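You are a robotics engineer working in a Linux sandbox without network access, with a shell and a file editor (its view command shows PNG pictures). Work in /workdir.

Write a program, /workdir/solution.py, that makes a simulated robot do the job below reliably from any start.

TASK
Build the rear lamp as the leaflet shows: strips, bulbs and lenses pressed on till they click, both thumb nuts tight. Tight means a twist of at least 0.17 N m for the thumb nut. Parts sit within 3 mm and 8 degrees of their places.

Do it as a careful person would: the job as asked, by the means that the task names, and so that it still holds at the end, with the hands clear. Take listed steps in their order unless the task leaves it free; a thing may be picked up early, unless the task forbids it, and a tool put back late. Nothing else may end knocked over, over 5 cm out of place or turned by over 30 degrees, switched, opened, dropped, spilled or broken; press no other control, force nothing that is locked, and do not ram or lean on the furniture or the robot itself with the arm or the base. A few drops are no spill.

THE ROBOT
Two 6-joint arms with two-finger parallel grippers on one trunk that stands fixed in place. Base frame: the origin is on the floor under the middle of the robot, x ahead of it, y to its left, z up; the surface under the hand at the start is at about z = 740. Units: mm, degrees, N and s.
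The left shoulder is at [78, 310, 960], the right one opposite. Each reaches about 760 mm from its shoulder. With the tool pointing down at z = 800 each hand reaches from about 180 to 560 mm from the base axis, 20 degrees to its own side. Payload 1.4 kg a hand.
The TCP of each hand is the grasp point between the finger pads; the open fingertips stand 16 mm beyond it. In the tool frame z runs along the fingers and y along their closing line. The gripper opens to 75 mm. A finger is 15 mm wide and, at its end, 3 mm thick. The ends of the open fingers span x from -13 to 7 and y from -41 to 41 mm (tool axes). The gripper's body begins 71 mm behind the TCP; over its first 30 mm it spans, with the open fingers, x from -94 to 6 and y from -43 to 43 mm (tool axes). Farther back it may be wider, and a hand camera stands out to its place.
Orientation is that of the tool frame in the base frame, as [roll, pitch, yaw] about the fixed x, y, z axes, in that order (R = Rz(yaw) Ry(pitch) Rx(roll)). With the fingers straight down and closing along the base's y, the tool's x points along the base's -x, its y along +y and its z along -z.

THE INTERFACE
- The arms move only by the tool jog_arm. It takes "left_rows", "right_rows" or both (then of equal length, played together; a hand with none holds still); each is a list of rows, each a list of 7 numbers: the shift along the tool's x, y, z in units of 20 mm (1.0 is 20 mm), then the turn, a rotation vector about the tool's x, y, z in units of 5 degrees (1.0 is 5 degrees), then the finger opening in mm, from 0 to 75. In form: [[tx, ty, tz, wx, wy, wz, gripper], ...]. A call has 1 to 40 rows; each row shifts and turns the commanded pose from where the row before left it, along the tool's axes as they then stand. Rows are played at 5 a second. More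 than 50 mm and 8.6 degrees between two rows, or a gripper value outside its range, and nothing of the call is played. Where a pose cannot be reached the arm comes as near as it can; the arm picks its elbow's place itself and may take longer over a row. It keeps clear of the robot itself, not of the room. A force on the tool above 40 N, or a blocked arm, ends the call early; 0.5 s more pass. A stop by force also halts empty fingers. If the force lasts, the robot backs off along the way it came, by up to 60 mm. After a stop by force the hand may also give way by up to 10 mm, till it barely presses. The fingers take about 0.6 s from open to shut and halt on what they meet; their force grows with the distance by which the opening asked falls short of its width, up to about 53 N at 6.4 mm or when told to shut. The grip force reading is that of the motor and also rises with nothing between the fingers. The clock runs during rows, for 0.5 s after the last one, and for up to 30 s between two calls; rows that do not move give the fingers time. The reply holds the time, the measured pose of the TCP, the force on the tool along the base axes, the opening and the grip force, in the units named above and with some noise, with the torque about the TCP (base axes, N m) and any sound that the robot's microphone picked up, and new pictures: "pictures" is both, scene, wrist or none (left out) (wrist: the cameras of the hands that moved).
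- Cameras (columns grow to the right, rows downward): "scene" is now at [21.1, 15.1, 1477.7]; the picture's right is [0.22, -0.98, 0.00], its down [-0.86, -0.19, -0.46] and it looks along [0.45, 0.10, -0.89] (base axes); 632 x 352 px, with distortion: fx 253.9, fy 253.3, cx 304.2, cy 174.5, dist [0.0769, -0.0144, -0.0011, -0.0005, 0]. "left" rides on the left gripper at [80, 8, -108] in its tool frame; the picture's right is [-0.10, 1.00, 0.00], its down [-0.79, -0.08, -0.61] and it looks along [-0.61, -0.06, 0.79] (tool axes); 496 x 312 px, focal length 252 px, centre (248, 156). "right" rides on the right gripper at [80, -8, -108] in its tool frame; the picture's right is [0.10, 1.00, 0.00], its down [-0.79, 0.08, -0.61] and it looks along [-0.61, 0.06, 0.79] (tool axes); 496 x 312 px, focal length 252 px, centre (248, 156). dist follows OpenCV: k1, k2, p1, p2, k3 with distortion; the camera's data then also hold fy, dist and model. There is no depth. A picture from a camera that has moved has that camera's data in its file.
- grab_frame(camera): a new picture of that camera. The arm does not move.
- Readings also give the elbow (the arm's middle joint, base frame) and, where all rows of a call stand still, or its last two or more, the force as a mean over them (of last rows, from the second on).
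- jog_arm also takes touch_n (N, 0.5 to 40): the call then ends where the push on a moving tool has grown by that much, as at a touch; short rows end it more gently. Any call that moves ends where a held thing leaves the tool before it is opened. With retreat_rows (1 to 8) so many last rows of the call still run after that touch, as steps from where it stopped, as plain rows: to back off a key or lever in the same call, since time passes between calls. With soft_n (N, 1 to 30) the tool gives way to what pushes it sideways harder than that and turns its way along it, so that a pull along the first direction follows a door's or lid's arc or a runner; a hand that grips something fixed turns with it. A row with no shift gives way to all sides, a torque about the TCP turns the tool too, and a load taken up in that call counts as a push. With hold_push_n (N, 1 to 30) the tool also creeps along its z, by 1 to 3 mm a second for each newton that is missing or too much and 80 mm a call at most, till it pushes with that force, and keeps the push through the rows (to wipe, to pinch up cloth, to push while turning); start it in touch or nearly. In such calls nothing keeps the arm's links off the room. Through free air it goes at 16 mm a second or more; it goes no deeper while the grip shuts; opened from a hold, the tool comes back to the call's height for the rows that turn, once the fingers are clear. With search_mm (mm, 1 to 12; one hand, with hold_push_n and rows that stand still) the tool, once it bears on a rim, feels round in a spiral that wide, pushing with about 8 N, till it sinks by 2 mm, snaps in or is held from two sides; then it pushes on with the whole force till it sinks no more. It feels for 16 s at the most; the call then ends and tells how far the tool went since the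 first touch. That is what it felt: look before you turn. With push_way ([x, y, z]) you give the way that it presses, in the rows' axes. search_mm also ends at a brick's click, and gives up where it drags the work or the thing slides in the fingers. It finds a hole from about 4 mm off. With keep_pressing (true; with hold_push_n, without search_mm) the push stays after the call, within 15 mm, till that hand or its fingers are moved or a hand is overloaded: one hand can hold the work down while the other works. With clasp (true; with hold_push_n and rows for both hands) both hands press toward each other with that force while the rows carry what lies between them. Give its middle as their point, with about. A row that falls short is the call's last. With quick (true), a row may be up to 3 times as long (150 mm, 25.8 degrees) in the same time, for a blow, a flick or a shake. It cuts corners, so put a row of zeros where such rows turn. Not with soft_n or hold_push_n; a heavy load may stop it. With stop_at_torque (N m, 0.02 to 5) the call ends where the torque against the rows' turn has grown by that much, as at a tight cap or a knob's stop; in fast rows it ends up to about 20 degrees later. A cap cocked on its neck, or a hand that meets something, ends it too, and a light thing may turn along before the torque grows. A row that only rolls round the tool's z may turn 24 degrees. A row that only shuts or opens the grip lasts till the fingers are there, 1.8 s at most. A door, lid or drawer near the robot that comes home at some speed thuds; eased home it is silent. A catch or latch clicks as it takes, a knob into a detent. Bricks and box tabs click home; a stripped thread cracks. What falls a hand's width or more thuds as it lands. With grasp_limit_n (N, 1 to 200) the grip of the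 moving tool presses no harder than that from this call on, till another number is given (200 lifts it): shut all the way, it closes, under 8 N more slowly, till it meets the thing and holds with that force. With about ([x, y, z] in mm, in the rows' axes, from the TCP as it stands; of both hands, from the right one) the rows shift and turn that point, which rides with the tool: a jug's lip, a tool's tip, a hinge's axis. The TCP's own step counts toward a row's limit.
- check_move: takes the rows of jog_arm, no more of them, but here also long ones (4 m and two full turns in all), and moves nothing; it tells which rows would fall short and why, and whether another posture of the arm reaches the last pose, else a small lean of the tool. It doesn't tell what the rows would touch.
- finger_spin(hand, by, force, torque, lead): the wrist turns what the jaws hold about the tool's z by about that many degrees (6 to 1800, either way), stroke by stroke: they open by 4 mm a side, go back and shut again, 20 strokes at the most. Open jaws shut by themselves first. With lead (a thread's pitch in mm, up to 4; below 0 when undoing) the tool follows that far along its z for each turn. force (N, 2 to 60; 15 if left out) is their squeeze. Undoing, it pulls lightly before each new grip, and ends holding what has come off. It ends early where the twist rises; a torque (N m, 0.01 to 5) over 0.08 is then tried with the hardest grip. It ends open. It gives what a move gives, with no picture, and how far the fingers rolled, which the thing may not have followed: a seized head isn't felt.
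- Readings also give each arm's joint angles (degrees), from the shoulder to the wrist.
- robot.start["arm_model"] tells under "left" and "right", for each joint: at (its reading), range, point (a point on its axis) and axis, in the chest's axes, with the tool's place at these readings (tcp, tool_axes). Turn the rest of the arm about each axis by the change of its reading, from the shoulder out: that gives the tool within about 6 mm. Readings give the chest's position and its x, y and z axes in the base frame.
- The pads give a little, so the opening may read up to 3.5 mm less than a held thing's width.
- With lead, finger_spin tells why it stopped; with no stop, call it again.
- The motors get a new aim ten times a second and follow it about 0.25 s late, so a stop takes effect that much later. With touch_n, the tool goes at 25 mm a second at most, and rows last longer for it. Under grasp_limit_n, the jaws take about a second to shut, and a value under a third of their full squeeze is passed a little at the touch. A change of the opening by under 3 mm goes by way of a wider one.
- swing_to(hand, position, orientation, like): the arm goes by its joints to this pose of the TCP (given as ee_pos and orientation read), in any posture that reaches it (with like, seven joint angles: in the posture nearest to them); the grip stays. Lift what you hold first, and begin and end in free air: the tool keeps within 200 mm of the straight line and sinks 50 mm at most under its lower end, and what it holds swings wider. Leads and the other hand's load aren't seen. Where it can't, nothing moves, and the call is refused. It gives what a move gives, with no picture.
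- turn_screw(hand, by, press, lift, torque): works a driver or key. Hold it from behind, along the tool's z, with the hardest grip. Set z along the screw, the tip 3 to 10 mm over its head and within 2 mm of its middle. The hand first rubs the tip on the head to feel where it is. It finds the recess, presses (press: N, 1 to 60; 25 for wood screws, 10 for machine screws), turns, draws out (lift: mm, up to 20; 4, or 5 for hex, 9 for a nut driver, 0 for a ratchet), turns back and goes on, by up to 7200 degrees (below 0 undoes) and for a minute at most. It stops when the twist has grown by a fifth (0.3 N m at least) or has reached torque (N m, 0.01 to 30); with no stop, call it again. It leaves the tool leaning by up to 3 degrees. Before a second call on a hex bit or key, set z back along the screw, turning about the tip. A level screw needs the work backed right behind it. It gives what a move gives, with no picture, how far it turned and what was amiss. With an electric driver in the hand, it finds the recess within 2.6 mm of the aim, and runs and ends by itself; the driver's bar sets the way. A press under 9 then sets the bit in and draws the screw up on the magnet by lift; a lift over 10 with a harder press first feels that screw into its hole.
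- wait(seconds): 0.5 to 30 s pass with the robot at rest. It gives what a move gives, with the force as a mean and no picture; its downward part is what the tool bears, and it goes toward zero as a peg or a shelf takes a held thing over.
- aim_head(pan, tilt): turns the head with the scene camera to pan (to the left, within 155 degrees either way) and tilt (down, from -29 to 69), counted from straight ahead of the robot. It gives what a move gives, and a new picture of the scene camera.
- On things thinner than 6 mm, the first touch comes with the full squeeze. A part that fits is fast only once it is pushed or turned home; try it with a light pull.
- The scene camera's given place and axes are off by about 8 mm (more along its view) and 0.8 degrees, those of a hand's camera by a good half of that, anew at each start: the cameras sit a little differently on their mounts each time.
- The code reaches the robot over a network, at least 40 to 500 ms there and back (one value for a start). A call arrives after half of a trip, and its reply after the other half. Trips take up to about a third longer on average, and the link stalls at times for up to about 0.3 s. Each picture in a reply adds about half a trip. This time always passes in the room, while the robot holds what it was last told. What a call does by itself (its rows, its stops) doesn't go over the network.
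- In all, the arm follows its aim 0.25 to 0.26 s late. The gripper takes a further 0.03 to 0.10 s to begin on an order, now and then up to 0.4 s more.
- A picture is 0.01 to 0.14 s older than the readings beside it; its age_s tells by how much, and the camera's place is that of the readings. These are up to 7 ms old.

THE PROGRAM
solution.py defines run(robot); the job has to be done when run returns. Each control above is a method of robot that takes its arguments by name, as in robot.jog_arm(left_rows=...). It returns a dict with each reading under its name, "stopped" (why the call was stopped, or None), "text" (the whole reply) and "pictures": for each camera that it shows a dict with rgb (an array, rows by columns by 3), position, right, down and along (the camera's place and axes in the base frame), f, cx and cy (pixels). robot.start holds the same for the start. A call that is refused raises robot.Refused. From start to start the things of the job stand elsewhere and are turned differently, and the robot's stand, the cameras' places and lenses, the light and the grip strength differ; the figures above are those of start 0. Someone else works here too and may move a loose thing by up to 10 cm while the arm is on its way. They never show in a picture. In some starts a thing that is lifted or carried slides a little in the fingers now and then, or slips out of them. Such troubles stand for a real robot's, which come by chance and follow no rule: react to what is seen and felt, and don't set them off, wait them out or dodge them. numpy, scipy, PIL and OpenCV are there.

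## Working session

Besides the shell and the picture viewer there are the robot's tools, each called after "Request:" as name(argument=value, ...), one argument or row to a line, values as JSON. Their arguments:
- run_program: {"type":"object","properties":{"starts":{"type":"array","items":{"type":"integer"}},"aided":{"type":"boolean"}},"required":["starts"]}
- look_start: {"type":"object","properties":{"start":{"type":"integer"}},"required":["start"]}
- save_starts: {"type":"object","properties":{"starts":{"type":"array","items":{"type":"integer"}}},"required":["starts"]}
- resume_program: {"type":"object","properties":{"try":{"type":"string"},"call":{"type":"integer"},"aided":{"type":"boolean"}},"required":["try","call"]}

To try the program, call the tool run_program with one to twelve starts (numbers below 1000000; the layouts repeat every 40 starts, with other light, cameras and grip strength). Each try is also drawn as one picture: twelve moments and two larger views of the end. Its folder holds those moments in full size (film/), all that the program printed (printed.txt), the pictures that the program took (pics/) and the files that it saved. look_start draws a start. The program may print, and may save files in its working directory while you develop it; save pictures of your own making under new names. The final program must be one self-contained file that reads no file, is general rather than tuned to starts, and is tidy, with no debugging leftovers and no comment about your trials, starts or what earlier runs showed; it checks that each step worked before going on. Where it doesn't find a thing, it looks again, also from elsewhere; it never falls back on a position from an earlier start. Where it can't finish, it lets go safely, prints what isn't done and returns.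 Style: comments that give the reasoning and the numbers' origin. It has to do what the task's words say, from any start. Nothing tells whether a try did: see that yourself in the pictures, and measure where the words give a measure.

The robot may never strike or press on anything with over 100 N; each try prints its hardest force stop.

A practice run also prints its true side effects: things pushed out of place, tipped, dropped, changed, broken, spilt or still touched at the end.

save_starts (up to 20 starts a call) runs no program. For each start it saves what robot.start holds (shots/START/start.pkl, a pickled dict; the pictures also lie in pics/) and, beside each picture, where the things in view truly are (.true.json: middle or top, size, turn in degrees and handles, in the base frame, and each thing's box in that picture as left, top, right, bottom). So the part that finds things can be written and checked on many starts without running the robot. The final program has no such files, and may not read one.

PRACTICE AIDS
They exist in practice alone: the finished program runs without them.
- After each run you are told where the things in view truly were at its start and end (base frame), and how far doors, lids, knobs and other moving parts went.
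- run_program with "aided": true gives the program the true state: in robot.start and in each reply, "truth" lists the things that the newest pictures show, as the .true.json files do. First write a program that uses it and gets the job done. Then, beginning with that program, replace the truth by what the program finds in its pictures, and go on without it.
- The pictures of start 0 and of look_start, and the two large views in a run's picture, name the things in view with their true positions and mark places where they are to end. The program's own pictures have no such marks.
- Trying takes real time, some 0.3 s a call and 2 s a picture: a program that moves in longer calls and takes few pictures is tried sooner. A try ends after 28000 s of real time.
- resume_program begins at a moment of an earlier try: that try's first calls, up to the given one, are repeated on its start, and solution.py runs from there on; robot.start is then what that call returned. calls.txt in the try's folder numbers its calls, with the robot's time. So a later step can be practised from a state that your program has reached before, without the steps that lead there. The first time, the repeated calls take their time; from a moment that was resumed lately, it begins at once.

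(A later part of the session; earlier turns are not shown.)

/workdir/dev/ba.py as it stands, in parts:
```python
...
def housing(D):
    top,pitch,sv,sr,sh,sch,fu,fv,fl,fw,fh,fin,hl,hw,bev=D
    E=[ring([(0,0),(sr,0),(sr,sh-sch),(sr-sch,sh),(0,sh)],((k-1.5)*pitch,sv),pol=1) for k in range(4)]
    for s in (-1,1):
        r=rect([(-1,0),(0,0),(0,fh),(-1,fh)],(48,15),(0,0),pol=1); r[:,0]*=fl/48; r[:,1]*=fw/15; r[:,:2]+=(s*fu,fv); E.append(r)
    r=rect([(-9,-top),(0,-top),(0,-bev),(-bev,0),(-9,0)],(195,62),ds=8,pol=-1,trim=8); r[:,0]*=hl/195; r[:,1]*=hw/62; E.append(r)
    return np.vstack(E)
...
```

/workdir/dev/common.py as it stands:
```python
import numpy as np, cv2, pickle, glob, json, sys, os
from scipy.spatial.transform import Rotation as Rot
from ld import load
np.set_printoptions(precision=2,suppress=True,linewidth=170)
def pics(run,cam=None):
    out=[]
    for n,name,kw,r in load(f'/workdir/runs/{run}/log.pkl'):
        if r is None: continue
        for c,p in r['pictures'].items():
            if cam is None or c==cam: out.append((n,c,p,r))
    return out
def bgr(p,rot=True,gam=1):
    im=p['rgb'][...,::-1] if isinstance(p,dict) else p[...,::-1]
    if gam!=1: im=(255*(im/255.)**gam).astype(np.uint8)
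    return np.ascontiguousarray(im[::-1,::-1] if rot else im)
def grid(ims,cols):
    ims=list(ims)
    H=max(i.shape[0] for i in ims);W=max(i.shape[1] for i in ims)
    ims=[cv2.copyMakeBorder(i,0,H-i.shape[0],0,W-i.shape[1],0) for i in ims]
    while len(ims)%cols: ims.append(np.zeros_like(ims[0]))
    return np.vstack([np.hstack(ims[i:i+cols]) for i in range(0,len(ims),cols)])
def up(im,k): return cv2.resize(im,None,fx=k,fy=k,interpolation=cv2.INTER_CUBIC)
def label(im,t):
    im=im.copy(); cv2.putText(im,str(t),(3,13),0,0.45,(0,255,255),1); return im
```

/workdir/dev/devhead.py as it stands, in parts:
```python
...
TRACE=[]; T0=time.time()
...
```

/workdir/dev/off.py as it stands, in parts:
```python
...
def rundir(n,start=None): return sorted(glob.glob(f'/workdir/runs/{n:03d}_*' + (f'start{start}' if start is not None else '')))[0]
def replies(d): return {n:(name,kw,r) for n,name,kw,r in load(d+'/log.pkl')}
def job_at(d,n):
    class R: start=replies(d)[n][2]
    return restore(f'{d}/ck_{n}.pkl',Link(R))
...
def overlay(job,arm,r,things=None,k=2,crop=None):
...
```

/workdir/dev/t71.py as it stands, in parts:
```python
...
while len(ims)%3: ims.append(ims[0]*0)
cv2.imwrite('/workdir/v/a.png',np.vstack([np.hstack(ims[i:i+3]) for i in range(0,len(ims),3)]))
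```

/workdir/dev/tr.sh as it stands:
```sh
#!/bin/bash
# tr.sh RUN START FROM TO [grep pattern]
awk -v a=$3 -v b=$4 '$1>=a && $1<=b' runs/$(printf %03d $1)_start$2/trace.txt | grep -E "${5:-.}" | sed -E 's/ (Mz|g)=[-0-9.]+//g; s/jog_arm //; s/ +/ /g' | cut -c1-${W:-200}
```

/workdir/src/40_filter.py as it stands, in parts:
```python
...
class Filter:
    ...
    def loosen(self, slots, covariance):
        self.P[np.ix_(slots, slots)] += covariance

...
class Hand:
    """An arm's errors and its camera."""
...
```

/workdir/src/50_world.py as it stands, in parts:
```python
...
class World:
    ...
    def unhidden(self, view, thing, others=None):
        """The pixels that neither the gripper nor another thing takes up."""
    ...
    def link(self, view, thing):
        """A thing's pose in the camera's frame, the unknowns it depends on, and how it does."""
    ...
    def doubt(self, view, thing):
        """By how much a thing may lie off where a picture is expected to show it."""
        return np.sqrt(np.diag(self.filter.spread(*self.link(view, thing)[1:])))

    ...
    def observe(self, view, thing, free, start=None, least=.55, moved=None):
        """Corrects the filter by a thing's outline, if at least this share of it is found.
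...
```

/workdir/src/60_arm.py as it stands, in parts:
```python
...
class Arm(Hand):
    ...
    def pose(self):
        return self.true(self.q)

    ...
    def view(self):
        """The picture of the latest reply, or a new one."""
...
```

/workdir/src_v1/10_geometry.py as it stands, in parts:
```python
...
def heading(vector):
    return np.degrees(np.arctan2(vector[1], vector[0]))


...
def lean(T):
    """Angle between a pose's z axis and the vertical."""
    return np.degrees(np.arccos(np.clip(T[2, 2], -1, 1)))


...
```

```bash
cd /workdir; W=170 dev/tr.sh 37 123 56 135 'obs l (strip|housing)|try|pressed|lower' | cut -c1-90 | awk '/lower/{l=$0;next} /pressed/{print l; print; next} {print}' | head -50; cat > dev/t73.py <<'E'
from off import *
d=rundir(37,123); R=replies(d); ims=[]
for n in (60,196,403,421):
    job=job_at(d,n); arm=job.arms[0]; r=R[n][2]
    ims.append(overlay(job,arm,r,[job.world.housing,arm.held],k=3,crop=(120,80)))
    print(n,[(t['name'],t['centre'],t['yaw']) for t in r['truth'] if 'strip' in t['name'] or 'housing' in t['name']], job.world.housing.T[:3,3],heading(job.world.housing.T[:3,0]), arm.held.pose[:3,3], heading(arm.held.pose[:3,0]), lean(arm.held.pose), arm.q)
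h=min(i.shape[0] for i in ims); ims=[i[:h] for i in ims]
cv2.imwrite('/workdir/v/a.png',np.vstack([np.hstack(ims[:2]),np.hstack(ims[2:])]))
E
cd dev; python t73.py
```

```text
 59 obs l housing n152 sh0.13 d1.1 [-1.1 -0.2 0.7 -0. 0.2 0. ]
 59 obs l strip n73 sh0.92 d1.3 [ 1.3 0.1 0.5 0. -0.5 0.3]
 60 obs l housing n135 sh0.13 d2.7 [-1. 3.3 0.9 0.8 0.2 0.2]
 60 obs l strip n73 sh0.82 d1.1 [-0.3 -0. 0.2 -0.1 -0.1 0.1]
 60 try 0.0 0.0 0.0
 65 lower -0.5 [ 1.56 -1.65 4.18 -0.91 -0.89 -0. ] 8.39
 65 pressed False False 5.44
 67 try -0.8 0.0 0.0
 71 lower 2.5 [ 1.61 -5.43 3.99 -1.79 -1.86 -0.47] 11.69
 71 pressed False False 5.75
 73 try -0.8 0.0 0.0
 78 lower -0.5 [-0.28 -1.15 3.03 -0.28 0.53 -0.14] 9.87
 78 pressed False False 4.51
 80 try 0.4 0.8 0.0
 84 lower 2.5 [ 0.05 -5.45 3.74 -1.74 -0.33 -0.05] 8.32
 84 pressed False False 4.99
 86 try 0.4 0.8 0.0
 90 lower 2.5 [ 0.3 -3.67 2.93 -1.51 -0.99 -0.2 ] 10.31
 90 pressed False False 4.49
 93 obs l housing n173 sh0.14 d3.6 [-3.9 -1.7 2.3 -0.4 0.5 -0.1]
 93 obs l strip n73 sh0.86 d0.8 [-0.1 -0. 0.3 -0. 0.9 0.2]
 94 obs l housing n154 sh0.11 d1.1 [ 0.1 -1.6 -0.3 -0.2 -0. 0. ]
 94 obs l strip n73 sh0.90 d2.1 [-0.2 -0. 0.2 0.2 0.6 -0.1]
 94 try 0.4 0.4 0.0
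 98 lower 2.5 [ 1.75 8.06 6.14 2.85 -0.87 -0.79] 9.49
 98 pressed False False 7.55
 100 try 0.4 0.4 0.0
 106 lower -3.5 [ 4.36 1.18 4.54 0.09 -1.43 -0.01] 4.85
 106 pressed False False 5.27
 108 try 0.4 0.4 0.0
 115 lower -6.5 [ 3.76 -0.35 3.74 -0.27 -1.91 -0.12] 8.27
 115 pressed False False 4.98
 117 try 0.4 0.4 0.0
 123 lower -3.5 [ 3.47 -0.12 4.48 0.29 -1.61 -0.1 ] 4.34
 123 pressed False False 5.13
 125 try 0.0 0.4 0.0
 131 lower -3.5 [ 3.63 0.58 4.44 0.35 -1.49 -0.22] 4.11
 131 pressed False False 5.06
 134 obs l housing n146 sh0.17 d3.9 [ 4. -1.5 -1.4 -0. -0.6 1.1]
 134 obs l strip n73 sh0.82 d0.5 [-0.3 0. 0.1 0.1 0.9 0.1]
 135 obs l housing n129 sh0.12 d1.8 [0.1 2.1 1.2 0.3 0. 0.1]
 135 obs l strip n73 sh0.92 d0.8 [-0.3 -0.1 0.1 0.1 0. -0.1]
 135 try 0.0 0.4 0.0
60 [('lamp housing', [529.0, 199.0, 764.0], 91.0), ('reflex strip', [300.0, 455.0, 747.0], -108.0)] [526.06 198.81 739.95] 91.16680879750746 [577.06  97.09 783.46] -89.11018711649072 2.029698219305435 [ 10.33  75.27  30.07  65.46  42.54 -75.81]
196 [('lamp housing', [540.0, 198.0, 764.0], 93.0), ('reflex strip', [300.0, 455.0, 747.0], -108.0)] [535.17 198.18 739.94] 93.3127459577251 [586.14 100.16 782.9 ] -86.61072027439945 3.1505668359718504 [ 10.42  74.05  32.45  61.18  44.17 -72.79]
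403 [('lamp housing', [540.0, 197.0, 764.0], 93.0), ('reflex strip', [300.0, 455.0, 747.0], -108.0)] [544.66 196.08 739.83] 93.44628178641562 [591.3   98.44 779.71] -86.37922472892345 5.496809880539466 [ 10.91  73.7   34.4   57.28  44.98 -71.9 ]
421 [('lamp housing', [538.0, 201.0, 764.0], 93.0), ('reflex strip', [586.0, 296.0, 793.0], -87.0)] [539.99 203.86 739.82] 94.06701971934842 [589.12 300.52 785.1 ] 93.5379128559452 7.074418069402432 [-5.04 73.14 28.9  75.97 88.27 86.31]
```

View /workdir/v/a.png

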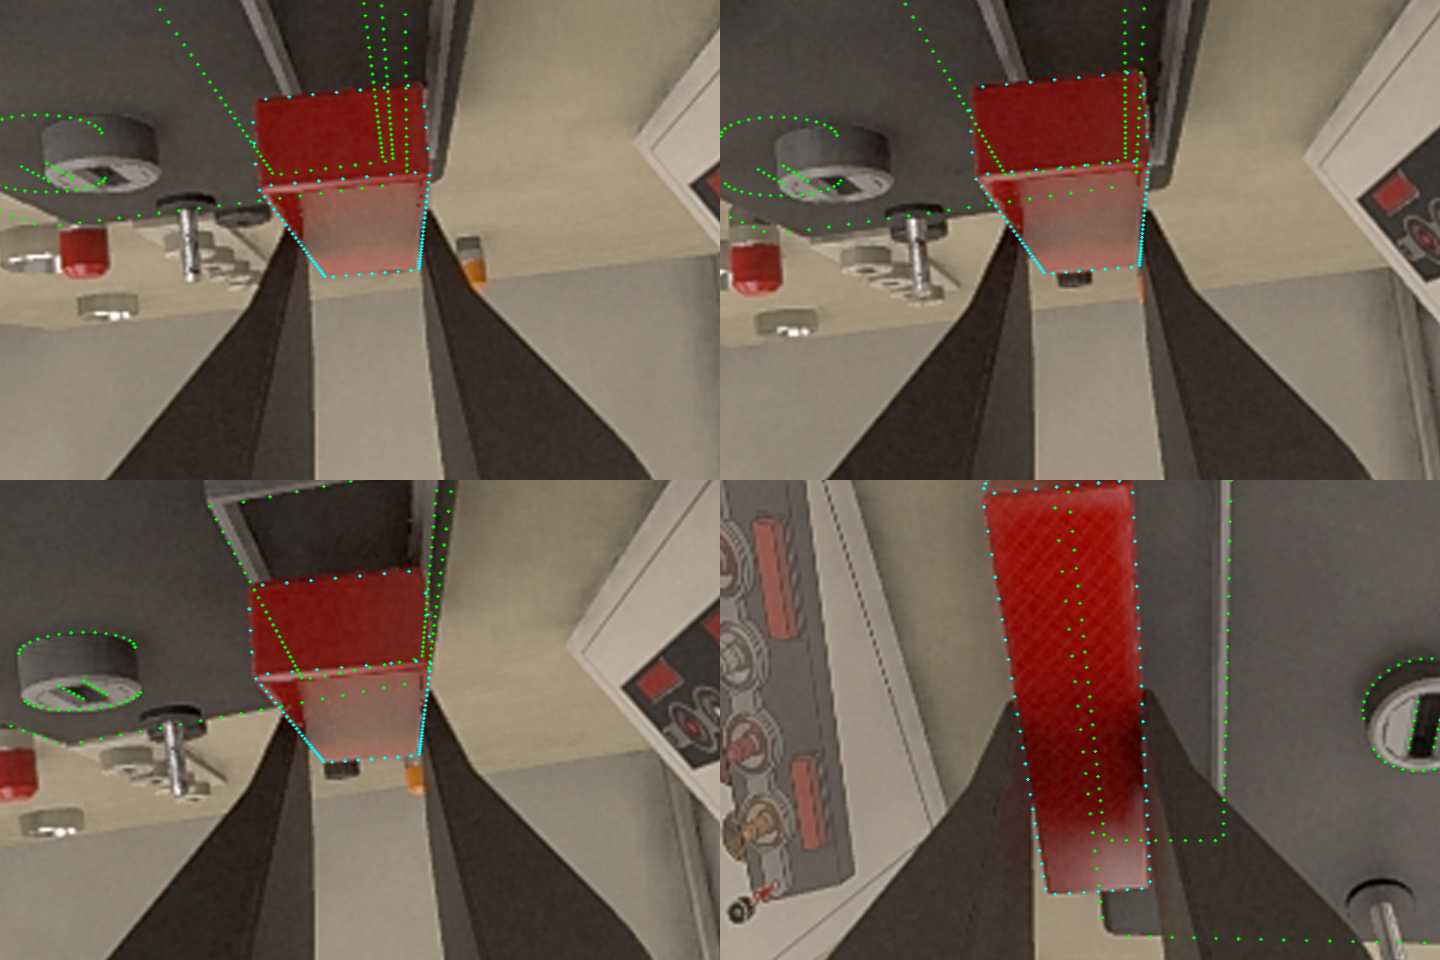

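```bash
cd /workdir; cat src/40_filter.py; for s in 123 124 127 145 147 148 156 46 172; do grep -h "obs [lr] housing" runs/037_start$s/trace.txt | awk -v s=$s '{n=substr($5,2)+0; sh=substr($6,3)+0; if(n>=40){t++; if(sh<.55)f++}} END{printf "%s:%d/%d ",s,f,t}'; done
```

```text
# ---------------------------------------------------------------- what is where
# The arms' readings are off by degrees, and the cameras sit askew. One Kalman filter holds
# these errors together with the poses of all things, so that every look at a thing also
# calibrates the arm that looks.

class Filter:
    def __init__(self):
        self.P = np.zeros((0, 0))
        self.owners = []

    def add(self, owner, sigmas):
        """Takes up unknowns; the owner's nudge() gets their corrections."""
        owner.slots = len(self.P) + np.arange(len(sigmas))
        self.owners.append(owner)
        self.P = np.pad(self.P, (0, len(sigmas)))
        self.fade(owner.slots, sigmas)

    def fade(self, slots, sigmas, keep=0.):
        """Forgets what is known about some unknowns, but for the share to keep."""
        keep = np.broadcast_to(keep, len(slots))
        self.P[slots] *= keep[:, None]
        self.P[:, slots] *= keep
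        self.P[slots, slots] += np.square(sigmas) * (1 - keep ** 2)

    def loosen(self, slots, covariance):
        self.P[np.ix_(slots, slots)] += covariance

    def turn(self, slots, T):
        """Follows a turn of the frame that the six unknowns of a pose are counted in."""
        R = np.kron(np.eye(2), T[:3, :3])
        self.P[slots] = R.T @ self.P[slots]
        self.P[:, slots] = self.P[:, slots] @ R

    def spread(self, slots, A):
        return A @ self.P[np.ix_(slots, slots)] @ A.T

    def update(self, slots, A, prior, x, posterior):
        """A fit has narrowed the quantity A @ unknowns from (0, prior) to (x, posterior)."""
        gain = self.P[:, slots] @ A.T @ np.linalg.inv(prior)
        self.P -= gain @ (prior - posterior) @ gain.T
        self.P = (self.P + self.P.T) / 2
        change = gain @ x
        for owner in self.owners:
            owner.nudge(change[owner.slots])


class Thing:
    """T is its pose in the frame of what it is on: a hand, the housing, or (None) the room."""

    def __init__(self, kind, colour, T):
        self.kind, self.colour, self.T = kind, colour, T
        self.shape = SHAPES[kind, colour]
        self.on = None
        self.round = kind in ROUND      # a bulb counts as round till its blade has been seen
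        self.belief = 0.                # grows with each picture that shows it
        self.failures = []              # the arms and grips with which it went wrong
        self.misses = []                # in this grip: where the tool was when it didn't go in

    @property
    def pose(self):
        return self.on.pose @ self.T if self.on else self.T

    def nudge(self, change):
        self.T = self.T @ step(change)

    def __str__(self):
        return f"{self.colour} {self.kind}" if self.colour else self.kind


class Head:
    """The scene camera. The task gives its error as about 8 mm and 0.8 degrees."""
    SIGMAS = [6, 6, 10, .6, .6, .6]
    RANGE = 1300

    def __init__(self):
        self.name = "scene"
        self.error = np.zeros(6)
        self.tone = TONE

    def nudge(self, change):
        self.error += change

    def camera(self, view, change=0.):
        return view.given @ step(self.error + change)


class Hand:
    """An arm's errors and its camera."""
    # Offsets of the joints, of the arm's foot and of the tool, and the play of the joints.
    PLAY = [.05, .08, .08, .2, .25, .3]
    SIGMAS = [1.5, 1.5, 1.5, 4, 2.5, 3.5] + [4, 4, 4] + [.8, .8, .8, .3, .3, .3] + PLAY
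    RANGE = 450     # at this distance a bulb is 10 pixels wide

    def __init__(self, name):
        self.name = name
        self.sign = 1 if name == "left" else -1
        self.error = np.zeros(len(self.SIGMAS))
        self.tone = TONE
        # The camera's place and axes as the task gives them.
        self.mount = pose((80, 8 * self.sign, -108),
                          rot((0, 0, 5.7 * self.sign)) @ rot((0, -37.6, 0)) @ rot((0, 0, 90)))
        # The joints are off by degrees, yet in the middle of its work the hand is off by
        # a few mm only: there the foot's offset makes up for them.
        middle = np.array([400, 250 * self.sign, 800])
        q = joints(self.sign, tool_pose(middle))
        self.swing = slopes(lambda d: forward(self.sign, q + d)[:3, 3], 6)

    def nudge(self, change):
        self.error += change

    def true(self, q, change=0.):
        """Where the tool truly is at these joint readings."""
        error = self.error + change
        T = forward(self.sign, q + error[:6] + error[15:]) @ step(error[9:15])
        return shifted(T, error[6:9] - self.swing @ error[:6])

    def aim(self, T):
        """The joint readings at which the tool truly is at T."""
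        error = self.error
        T = shifted(T, self.swing @ error[:6] - error[6:9]) @ inv(step(error[9:15]))
        return joints(self.sign, T) - error[:6] - error[15:]

    def slack(self, T):
        """Degrees left to the nearest joint limit at T; both the true joints and their readings must get there."""
        return min(joint_room(self.aim(T)), joint_room(joints(self.sign, T)))

    def camera(self, view, change=0.):
        return self.true(view.joints, change) @ self.mount

    def find_mount(self, views):
        """Finds the camera's place on the gripper from the fingers' outline at several openings."""
        M = inv(self.mount)
        shapes = [finger_shape(view.opening, self.mount[:3, 3]) for view in views]
        whole = np.pad(np.ones(np.subtract(views[0].free.shape, 4), np.uint8), 2)
        for reaches in ((30, 20, 12, 8), (8, 5, 3), (3, 2, 2)):
            spread, shares = np.diag(np.square([4.5, 4.5, 4.5, .4, .4, .4])), []
            M[:3, :3] = self.mount[:3, :3].T if reaches[0] > 3 else M[:3, :3]
            for view, shape in zip(views, shapes):
                x, after, share, _ = view.fit(shape, M, spread, whole, reaches, 30, 6)
                M, spread = M @ step(x), after if reaches[0] < 30 else spread
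                shares.append(share)
        return inv(M), min(shares)

123:27/125 124:1/104 127:2/66 145:1/115 147:0/65 148:5/92 156:0/202 46:0/83 172:4/96 
```

```bash
cd /workdir; cat > dev/t74.py <<'E'
from off import *
d=rundir(37,123); R=replies(d)
for n in (35,60,196,403,421,506,699):
    job=job_at(d,n); print(n,job.arms[0].error[:15].round(1), job.world.housing.T[:3,3].round(1),lean(job.world.housing.T).round(2))
for n in (60,94,135,196,229,309,367):
  for a,b in ((0,4),(.15,4),(.3,4),(.3,8)):
    job=job_at(d,n); arm=job.arms[0]; w=job.world; v=arm.view(); h=w.housing
    e0=arm.error.copy(); d0=w.doubt(v,h); M0=w.link(v,h)[0]
    w.filter.loosen(arm.slots,np.diag(np.square(np.r_[a*np.array(Hand.SIGMAS[:15]),b*np.array(Hand.PLAY)])))
    w.filter.loosen(h.slots,np.diag(np.square([2,2,0,0,0,.5])))
    t=time.time(); ok=w.observe(v,h,w.unhidden(v,h),least=.6)
    print(n,a,b,ok,TRACE[-1][8:],d0.round(1) if a==0 else '',(arm.error-e0)[:6].round(1) if ok else '')
E
cd dev; OMP_NUM_THREADS=1 python t74.py | cut -c1-170; cd ..; W=120 dev/tr.sh 37 123 3 59 'obs l housing|relocate' | head -30
```

```text
35 [ 0.6  0.2 -0.6 -4.4  1.3  2.5 -3.5 -2.7 -1.7 -0.4 -0.2 -0.6  0.  -0.  -0. ] [526.  198.5 739.9] 0.08
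60 [ 0.6  0.2 -0.5 -4.7  1.4  2.5 -3.5 -2.1 -1.  -0.4 -0.2 -0.4  0.  -0.  -0. ] [526.1 198.8 739.9] 0.1
196 [ 0.6  0.3 -0.5 -4.7  1.4  2.5 -3.9 -2.1 -0.8 -0.4 -0.2 -0.2  0.  -0.  -0. ] [535.2 198.2 739.9] 0.03
403 [ 0.3  0.4 -0.7 -4.7  1.4  2.5 -6.4 -1.6 -0.7 -0.4 -0.3  0.1 -0.   0.   0. ] [544.7 196.1 739.8] 0.07
421 [ 0.3  0.4 -0.7 -4.7  1.4  2.5 -6.6 -1.6 -0.6 -0.4 -0.3  0.3 -0.   0.   0. ] [540.  203.9 739.8] 0.01
506 [ 0.2  0.5 -0.7 -4.7  1.4  2.4 -6.8 -1.7 -0.5 -0.4 -0.   0.5 -0.  -0.  -0. ] [533.3 202.4 739.8] 0.04
699 [ 0.1  0.5 -0.8 -4.5  1.3  2.3 -7.7 -1.7 -0.  -0.2 -0.1  1.1  0.  -0.  -0. ] [531.1 201.6 739.6] 0.06
60 0 4 True  housing n165 sh0.82 d6.0 [ -3.3 -10.3  -0.4   0.6   0.5   0.4] [1.1 1.5 0.9 0.3 0.3 0.2] [-0.   0.  -0.1  0.  -0.  -0. ]
60 0.15 4 True  housing n166 sh0.82 d4.5 [ -3.  -10.8  -0.2   1.    0.4   0. ]  [ 0.  -0.2 -0.4 -1.5  0.1 -0. ]
60 0.3 4 True  housing n166 sh0.81 d3.2 [ -3.  -10.8  -0.2   1.1   0.3   0. ]  [ 0.1 -0.2 -0.6 -1.8  0.1  0.2]
60 0.3 8 True  housing n166 sh0.81 d2.7 [ -3.  -10.8  -0.2   1.1   0.4   0. ]  [ 0.  -0.2 -0.5 -2.1  0.   0. ]
94 0 4 False  housing n129 sh0.17 d2.6 [-1.8  7.7  5.   1.1  0.7 -0.5] [1.5 1.8 0.9 0.4 0.3 0.3] 
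94 0.15 4 False  housing n129 sh0.17 d2.3 [-1.7  7.8  4.9  1.   0.8 -0.2]  
94 0.3 4 False  housing n130 sh0.14 d2.0 [0.1 7.4 5.7 0.8 0.3 0.5]  
94 0.3 8 False  housing n119 sh0.33 d4.4 [-29.   -8.9  15.1  -3.5   7.9  -2.7]  
135 0 4 False  housing n133 sh0.18 d2.0 [-7.2 -1.9  2.6  0.   1.6  0.4] [1.7 1.9 0.9 0.4 0.3 0.4] 
135 0.15 4 False  housing n130 sh0.19 d4.6 [-13.5  -0.1   0.7   2.2   3.7   1.2]  
135 0.3 4 False  housing n123 sh0.19 d4.0 [-12.3  -1.1   1.4   2.4   3.5   1.1]  
135 0.3 8 True  housing n158 sh0.71 d5.2 [ -7.6 -29.3   7.4  -0.9   0.8   2. ]  [ 0.2 -0.2 -0.8 -2.7 -0.1 -0.2]
196 0 4 True  housing n165 sh0.84 d5.1 [-3.9 -9.5  1.   0.3  0.4  0.3] [1.1 1.5 0.9 0.3 0.3 0.3] [ 0.   0.  -0.1  0.  -0.  -0. ]
196 0.15 4 True  housing n165 sh0.82 d3.8 [-3.7 -9.7  1.1  0.6  0.3  0.2]  [ 0.  -0.1 -0.3 -1.2  0.  -0. ]
196 0.3 4 True  housing n165 sh0.82 d2.8 [-3.7 -9.8  1.2  0.7  0.3  0.1]  [ 0.1 -0.1 -0.5 -1.5  0.   0.1]
196 0.3 8 True  housing n165 sh0.80 d2.3 [-3.7 -9.8  1.2  0.7  0.3  0.1]  [ 0.  -0.2 -0.4 -1.7  0.   0. ]
229 0 4 True  housing n154 sh0.74 d4.9 [-6.  -9.8  3.1  0.2  0.9  0.2] [0.6 1.2 0.7 0.3 0.2 0.2] [ 0.  0. -0. -0. -0. -0.]
229 0.15 4 True  housing n154 sh0.76 d4.3 [ -5.4 -10.1   3.4   0.8   0.7  -0.1]  [ 0.  -0.1 -0.3 -1.3  0.1 -0. ]
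229 0.3 4 True  housing n154 sh0.75 d3.3 [ -5.3 -10.2   3.5   0.9   0.7  -0.1]  [ 0.1 -0.  -0.5 -1.7  0.1  0.1]
229 0.3 8 True  housing n154 sh0.74 d2.6 [ -5.3 -10.2   3.5   0.8   0.6  -0.1]  [ 0.  -0.2 -0.5 -1.9  0.   0. ]
309 0 4 True  housing n160 sh0.79 d4.4 [-4.4 -8.3  1.   0.3  0.7  0.5] [1.1 1.5 0.9 0.3 0.3 0.3] [-0.  0. -0.  0. -0. -0.]
309 0.15 4 True  housing n157 sh0.85 d3.5 [-3.9 -8.8  1.5  0.6  0.5  0.1]  [ 0.  -0.1 -0.3 -1.1  0.  -0. ]
309 0.3 4 True  housing n157 sh0.83 d2.7 [-3.8 -8.9  1.5  0.7  0.4  0. ]  [ 0.1 -0.1 -0.5 -1.4  0.1  0.1]
309 0.3 8 True  housing n157 sh0.83 d2.2 [-3.9 -8.9  1.5  0.7  0.4  0. ]  [ 0.  -0.2 -0.4 -1.6  0.   0. ]
367 0 4 True  housing n156 sh0.82 d4.9 [  3.6  19.3 -13.6   4.1  -0.5   0.3] [1.1 1.5 0.9 0.3 0.3 0.3] [-0. -0.  0.  0. -0. -0.]
367 0.15 4 True  housing n156 sh0.86 d4.7 [  3.6  19.2 -13.7   4.2  -0.5   0.2]  [-0.  -0.2  0.  -0.3  0.1 -0.2]
367 0.3 4 True  housing n156 sh0.86 d4.4 [  3.5  19.2 -13.7   4.3  -0.5   0.2]  [-0.1 -0.5  0.1 -0.4  0.3 -0.4]
367 0.3 8 True  housing n156 sh0.86 d2.5 [  3.5  19.3 -13.7   4.3  -0.5   0.2]  [-0.  -0.2  0.  -0.1  0.1 -0.2]
 8 obs l housing n402 sh0.79 d2.2 [ 8.4 5.3 -7.7 4.9 -0.1 -2. ]
 9 obs l housing n344 sh0.80 d1.4 [ 0.6 -1.4 0.5 0.2 -0.1 0.1]
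 10 obs l housing n224 sh0.76 d1.4 [-2.4 0.1 -0.3 0.2 0.3 -0.3]
 11 obs l housing n390 sh0.85 d0.6 [ 0.9 -0.3 -0.1 -0. -0.1 0.2]
 12 obs l housing n264 sh0.81 d0.9 [ 0.2 1.1 0.1 0.1 -0. -0.1]
 13 obs l housing n9 sh1.00 d1.2 [-1.7 1.6 0.2 0.2 0.1 -0.1]
 14 obs l housing n50 sh0.86 d2.6 [-1.3 -0.9 1.7 -0.2 0.1 -0.3]
 15 obs l housing n0 sh0.00 d0.0 [0. 0. 0. 0. 0. 0.]
 16 obs l housing n158 sh0.74 d1.1 [ 0.3 1.7 -1.3 0.3 -0. 0. ]
 17 obs l housing n204 sh0.77 d2.1 [ 2.3 -0.2 0.3 0.1 -0.3 0.1]
 18 obs l housing n219 sh0.83 d1.0 [ 0.2 -0.3 -0.1 0.1 -0. 0.1]
 19 obs l housing n0 sh0.00 d0.0 [0. 0. 0. 0. 0. 0.]
 20 obs l housing n0 sh0.00 d0.0 [0. 0. 0. 0. 0. 0.]
 21 obs l housing n0 sh0.00 d0.0 [0. 0. 0. 0. 0. 0.]
 52 obs l housing n13 sh1.00 d1.4 [ 0.5 2.4 -2. 0.4 -0. 0. ]
 53 obs l housing n0 sh0.00 d0.0 [0. 0. 0. 0. 0. 0.]
 54 obs l housing n0 sh0.00 d0.0 [0. 0. 0. 0. 0. 0.]
 59 obs l housing n152 sh0.13 d1.1 [-1.1 -0.2 0.7 -0. 0.2 0. ]
 59 relocate 0.26 0.18 157 [-17.19 14.49 -2.3 -0.02 -0.16 -0.26]
```

```bash
cd /workdir; wc -l src/*; cat src/00_head* src/72_nuts* src/80_job*
```

```text
    10 src/00_head.py
   136 src/10_geometry.py
    95 src/20_shapes.py
   237 src/25_parts.py
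   191 src/30_vision.py
   144 src/40_filter.py
   257 src/50_world.py
   110 src/55_room.py
   163 src/60_arm.py
   231 src/65_planning.py
   336 src/70_handling.py
    89 src/72_nuts.py
   161 src/75_search.py
   132 src/80_job.py
  2292 total
"""Builds the rear lamp: strips, reflector cups, bulbs, lenses, bezel, thumb nuts.

Lengths are in mm, angles in degrees, forces in N; a pose is a 4 x 4 matrix.
"""
from contextlib import suppress
from itertools import product

import cv2
import numpy as np



# ---------------------------------------------------------------- tightening
# A nut runs down freely for about six turns; then its twist grows by 0.01 N m a degree.

TWIST = .25     # N m: safely over the 0.17 asked for, and about what the housing stands without sliding
NUT_SEATS = [pose((*place, DECK + 11.8)) for place in STUDS]    # on the bezel, which rests on the lenses' flanges
THREAD = 6      # a nut slides onto its stud till it is this far above its seat


class Tightening:
    def stroke(self, nut, seat):
        """The arm and the holds, 8 degrees apart, of the longest clockwise stroke on a nut."""
        kind, planner = KINDS["nut"], Planner(self.world, self.arms, nut)
        best = 0, None, []
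        for arm in self.arms:
            for tilt in (0, 10, 20, 30, 40):
                holds = [kind.hold(kind.points[0], turn, tilt) for turn in range(360, 0, -8)]
                free = [planner.effort(arm, self.world.housing.T @ seat, hold, kind.width + 8, 0) < np.inf
                        for hold in holds]
                for first in np.flatnonzero(free):
                    length = (2 * free)[first:].index(False)
                    if length - tilt / 5 > best[0]:
                        best = length - tilt / 5, arm, (2 * holds)[first:first + length]
        if len(best[2]) < 6:
            raise Trouble("no hand has room to turn the nut")
        return best[1:]

    def twist(self, arm):
        """The torque against a clockwise turn; single readings scatter by 0.025 N m."""
        readings = [arm.reading("wrist_torque")[2]]
        return np.mean(readings + [self.link.call("wait", seconds=.5)[f"{arm.name}_wrist_torque"][2]])

    def run_down(self, arm, nut, seat, holds):
        """Turns a nut till it resists. Returns the torque that the arm reads while the nut runs freely."""
        kind, idle = KINDS["nut"], [.04]
        path = [arm.aim(self.world.housing.T @ seat @ hold) for hold in holds]
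        for _ in range(9 * 45 // len(path)):
            arm.play([], 0, still=2, grasp_limit_n=15)      # a light grip slips before the thread suffers
            if abs(arm.opening - kind.width) > 4:
                self.world.lose(nut)
                raise Trouble("the nut isn't on its stud")
            free = arm.play(path[1:], touching=True, stop_at_torque=.08)
            idle += [arm.reading("wrist_torque")[2]] * free
            arm.play([], kind.width + 8, still=2, touching=True)
            arm.play(path[np.argmin([abs(q[5] - arm.q[5]) for q in path])::-1])
            if not free:
                return np.median(idle)
        raise Trouble("the nut turns without end")

    def pull_up(self, arm, seat, holds, idle):
        """Turns a nut on in small steps. Returns whether it has reached the twist."""
        path = [arm.aim(self.world.housing.T @ seat @ hold) for hold in holds[:10]]
        arm.play([], 0, still=2, grasp_limit_n=45)
        twists = [0]
        for q in (q for a, b in zip(path, path[1:]) for q in np.linspace(a, b, 4)[1:]):
            arm.play([q], still=2, touching=True)
            twists.append(self.twist(arm) - idle)
            trace("twist", twists[-1])
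            if min(twists[-2:]) > TWIST - .05 and sum(twists[-2:]) > 2 * TWIST:
                break
        self.ease(arm)
        arm.play([], KINDS["nut"].width + 8, still=3, touching=True)
        return sum(twists[-2:]) > 2 * TWIST

    def tighten(self, nut, fully):
        """Screws down a nut that sits on its stud, till it resists or fully."""
        kind, housing = KINDS["nut"], self.world.housing
        seat = min(NUT_SEATS, key=lambda seat: apart(seat, nut.T))
        arm, holds = self.stroke(nut, seat)
        trace("stroke", arm.name, len(holds), 180 - lean(holds[0]))
        self.take_turn(arm)
        for _ in range(4):
            arm.travel(arm.near(backed(housing.T @ seat @ holds[0], 40)), kind.width + 8, look=True)
            self.look(arm, nut)
            arm.line(housing.T @ seat @ holds[0], mm=8, still=2)
            if nut not in self.idle:
                self.idle[nut] = self.run_down(arm, nut, seat, holds)
                trace("run down", self.idle[nut])
            tight = not fully or self.pull_up(arm, seat, holds, self.idle[nut])
            arm.line(arm.near(backed(arm.pose, 45)), mm=10, look=True)
            # The twist may have turned the housing a little.
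            self.world.filter.loosen(housing.slots, np.diag(np.square([2, 3, 0, 0, 0, 1])))
            self.rest(nut, housing, seat, np.diag(np.square([.5, .5, 2, .3, .3, 1])))
            self.look(arm, nut)
            trace("nut", tight, gap(seat, nut.T))
            if tight:
                return
        raise Trouble("the nut doesn't get tight")


# ---------------------------------------------------------------- the job

def on_housing(place, height=0.):
    return pose((*place, DECK + height))


# The leaflet's steps in their order: kind, colour, and the seat in the housing's frame.
STEPS = ([("strip", None, on_housing(place)) for place in FRAMES]
         + [("cup", None, on_housing(place)) for place in SOCKETS]
         + [(kind, colour, on_housing(place)) for kind in ("bulb", "lens") for place, colour in zip(SOCKETS, LIGHTS)]
         + [("bezel", None, on_housing((0, SOCKETS[0][1]), 3.2))]
         + [("nut", None, raised(seat, THREAD)) for seat in NUT_SEATS])


class Job(Handling, Tightening, Search):
    def __init__(self, robot):
        self.link, self.world, self.head = Link(robot), World(), Head()
        self.world.filter.add(self.head, Head.SIGMAS)
        self.arms = left, right = [Arm(name, self.link, self.world) for name in ("left", "right")]
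        left.other, right.other = right, left
        self.steps = list(STEPS)    # what is still to do
        self.idle = {}              # for each nut that is run down: the torque read while it ran freely
        self.tight = set()
        self.surveys = 0

    def free_hands(self):
        """After a trouble: sets down what a hand still holds, and draws the fingers back from the work."""
        for arm in self.arms:
            if arm.held:
                part = arm.held
                arm.line(arm.near(raised(arm.pose, 25)), mm=8)
                planner = Planner(self.world, self.arms, part)
                self.set_down(arm, planner.relay([(0, arm, inv(part.T))], self.world.housing.T, planner.holds)[2])
            elif arm.pose[2, 3] < TABLE + 100:
                arm.play([], arm.asked or arm.opening + 12, still=3)
                arm.line(arm.near(backed(arm.pose, 50)), mm=10)

    def persist(self, action, *arguments, tries=6):
        """Does a step, anew after each trouble."""
        for left in reversed(range(tries)):
            try:
                self.free_hands() if left < tries - 1 else None
                return action(*arguments)
            except Trouble as trouble:
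                print(f"{trouble}{'; trying again' if left else ''}")
                trace("TROUBLE", trouble)
                if not left:
                    raise

    def mount(self, part):
        """Puts a part into the seat of the next step."""
        for _ in range(3):
            down = self.insert(*self.bring(part, self.steps[0][2]))
            if part.on is self.world.housing:
                return
            # The two red lenses look alike, but each clicks in one of the two seats only.
            if down and part.kind == "lens":
                twin = max(i for i, step in enumerate(self.steps) if step[:2] == self.steps[0][:2])
                self.steps[0], self.steps[twin] = self.steps[twin], self.steps[0]
        part.failures.append((part.on.name, inv(part.T)))
        raise Trouble(f"the {part} doesn't go in")

    def do_step(self):
        kind, colour, seat = self.steps[0]
        there = [thing for thing in self.world.mounted(kind) if apart(thing.T, seat) < 20]
        part = there[0] if there else self.find(kind, colour, seat)
        if not there:
            self.mount(part)
        if kind == "nut":
            self.tighten(part, fully=False)
        self.steps.pop(0)
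        checkpoint(self, f"{part} on")

    def popped(self):
        """How many parts have been heard to pop out of their catches, and not to click in again."""
        return len(self.world.mounted("strip", "bulb", "lens")) - self.link.caught

    def secure(self):
        """Presses parts home again if any has popped out, as lenses do when the bezel is drawn down."""
        lenses = self.world.mounted("lens")
        bare = [part for part in self.world.mounted("strip", "bulb") if all(apart(part.T, lens.T) > 20 for lens in lenses)]
        for part in 2 * lenses + bare + lenses:
            if self.popped() <= 0:
                self.link.call("wait", seconds=1)
            if self.popped() <= 0:
                return
            self.poke(part)

    def build(self):
        if not self.world.housing:
            for arm in self.arms:
                arm.play(between(arm.sign, arm.q, arm.aim(arm.home), 45, 8))
            self.overview()
            self.persist(self.take_stock)
            trace('things', [(str(t), t.belief, t.T[:3, 3].round().tolist()) for t in self.world.loose()], self.missing())
            checkpoint(self, "begun")
        while self.steps:
            popped = self.popped()
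            self.persist(self.do_step)
            if self.popped() > max(popped, 0):
                self.persist(self.secure)
        # The nuts are pulled up by turns, so that neither slackens as the other seats the bezel.
        first, second = self.world.mounted("nut")
        for nut in (first, second, first):
            self.persist(self.tighten, nut, True)
            self.tight.add(nut)
        checkpoint(self, "tight")
        self.persist(self.secure)

    def withdraw(self):
        self.free_hands()
        for arm in self.arms:
            arm.travel(arm.home)

    def undone(self):
        left = [f"{colour} {kind}" if colour else kind for kind, colour, _ in self.steps]
        return left + ["a nut isn't tight"] * (2 - len(self.tight)) + ["a part has popped out"] * self.popped()


def run(robot):
    job = getjob(robot)
    try:
        job.build()
    except Trouble as trouble:
        print(f"Giving up: {trouble}.")
    try:
        job.persist(job.withdraw, tries=3)
    except Trouble:
        print("The hands couldn't be drawn clear.")
    print(f"Not done: {', '.join(job.undone())}." if job.undone() else "The lamp is built.")
```

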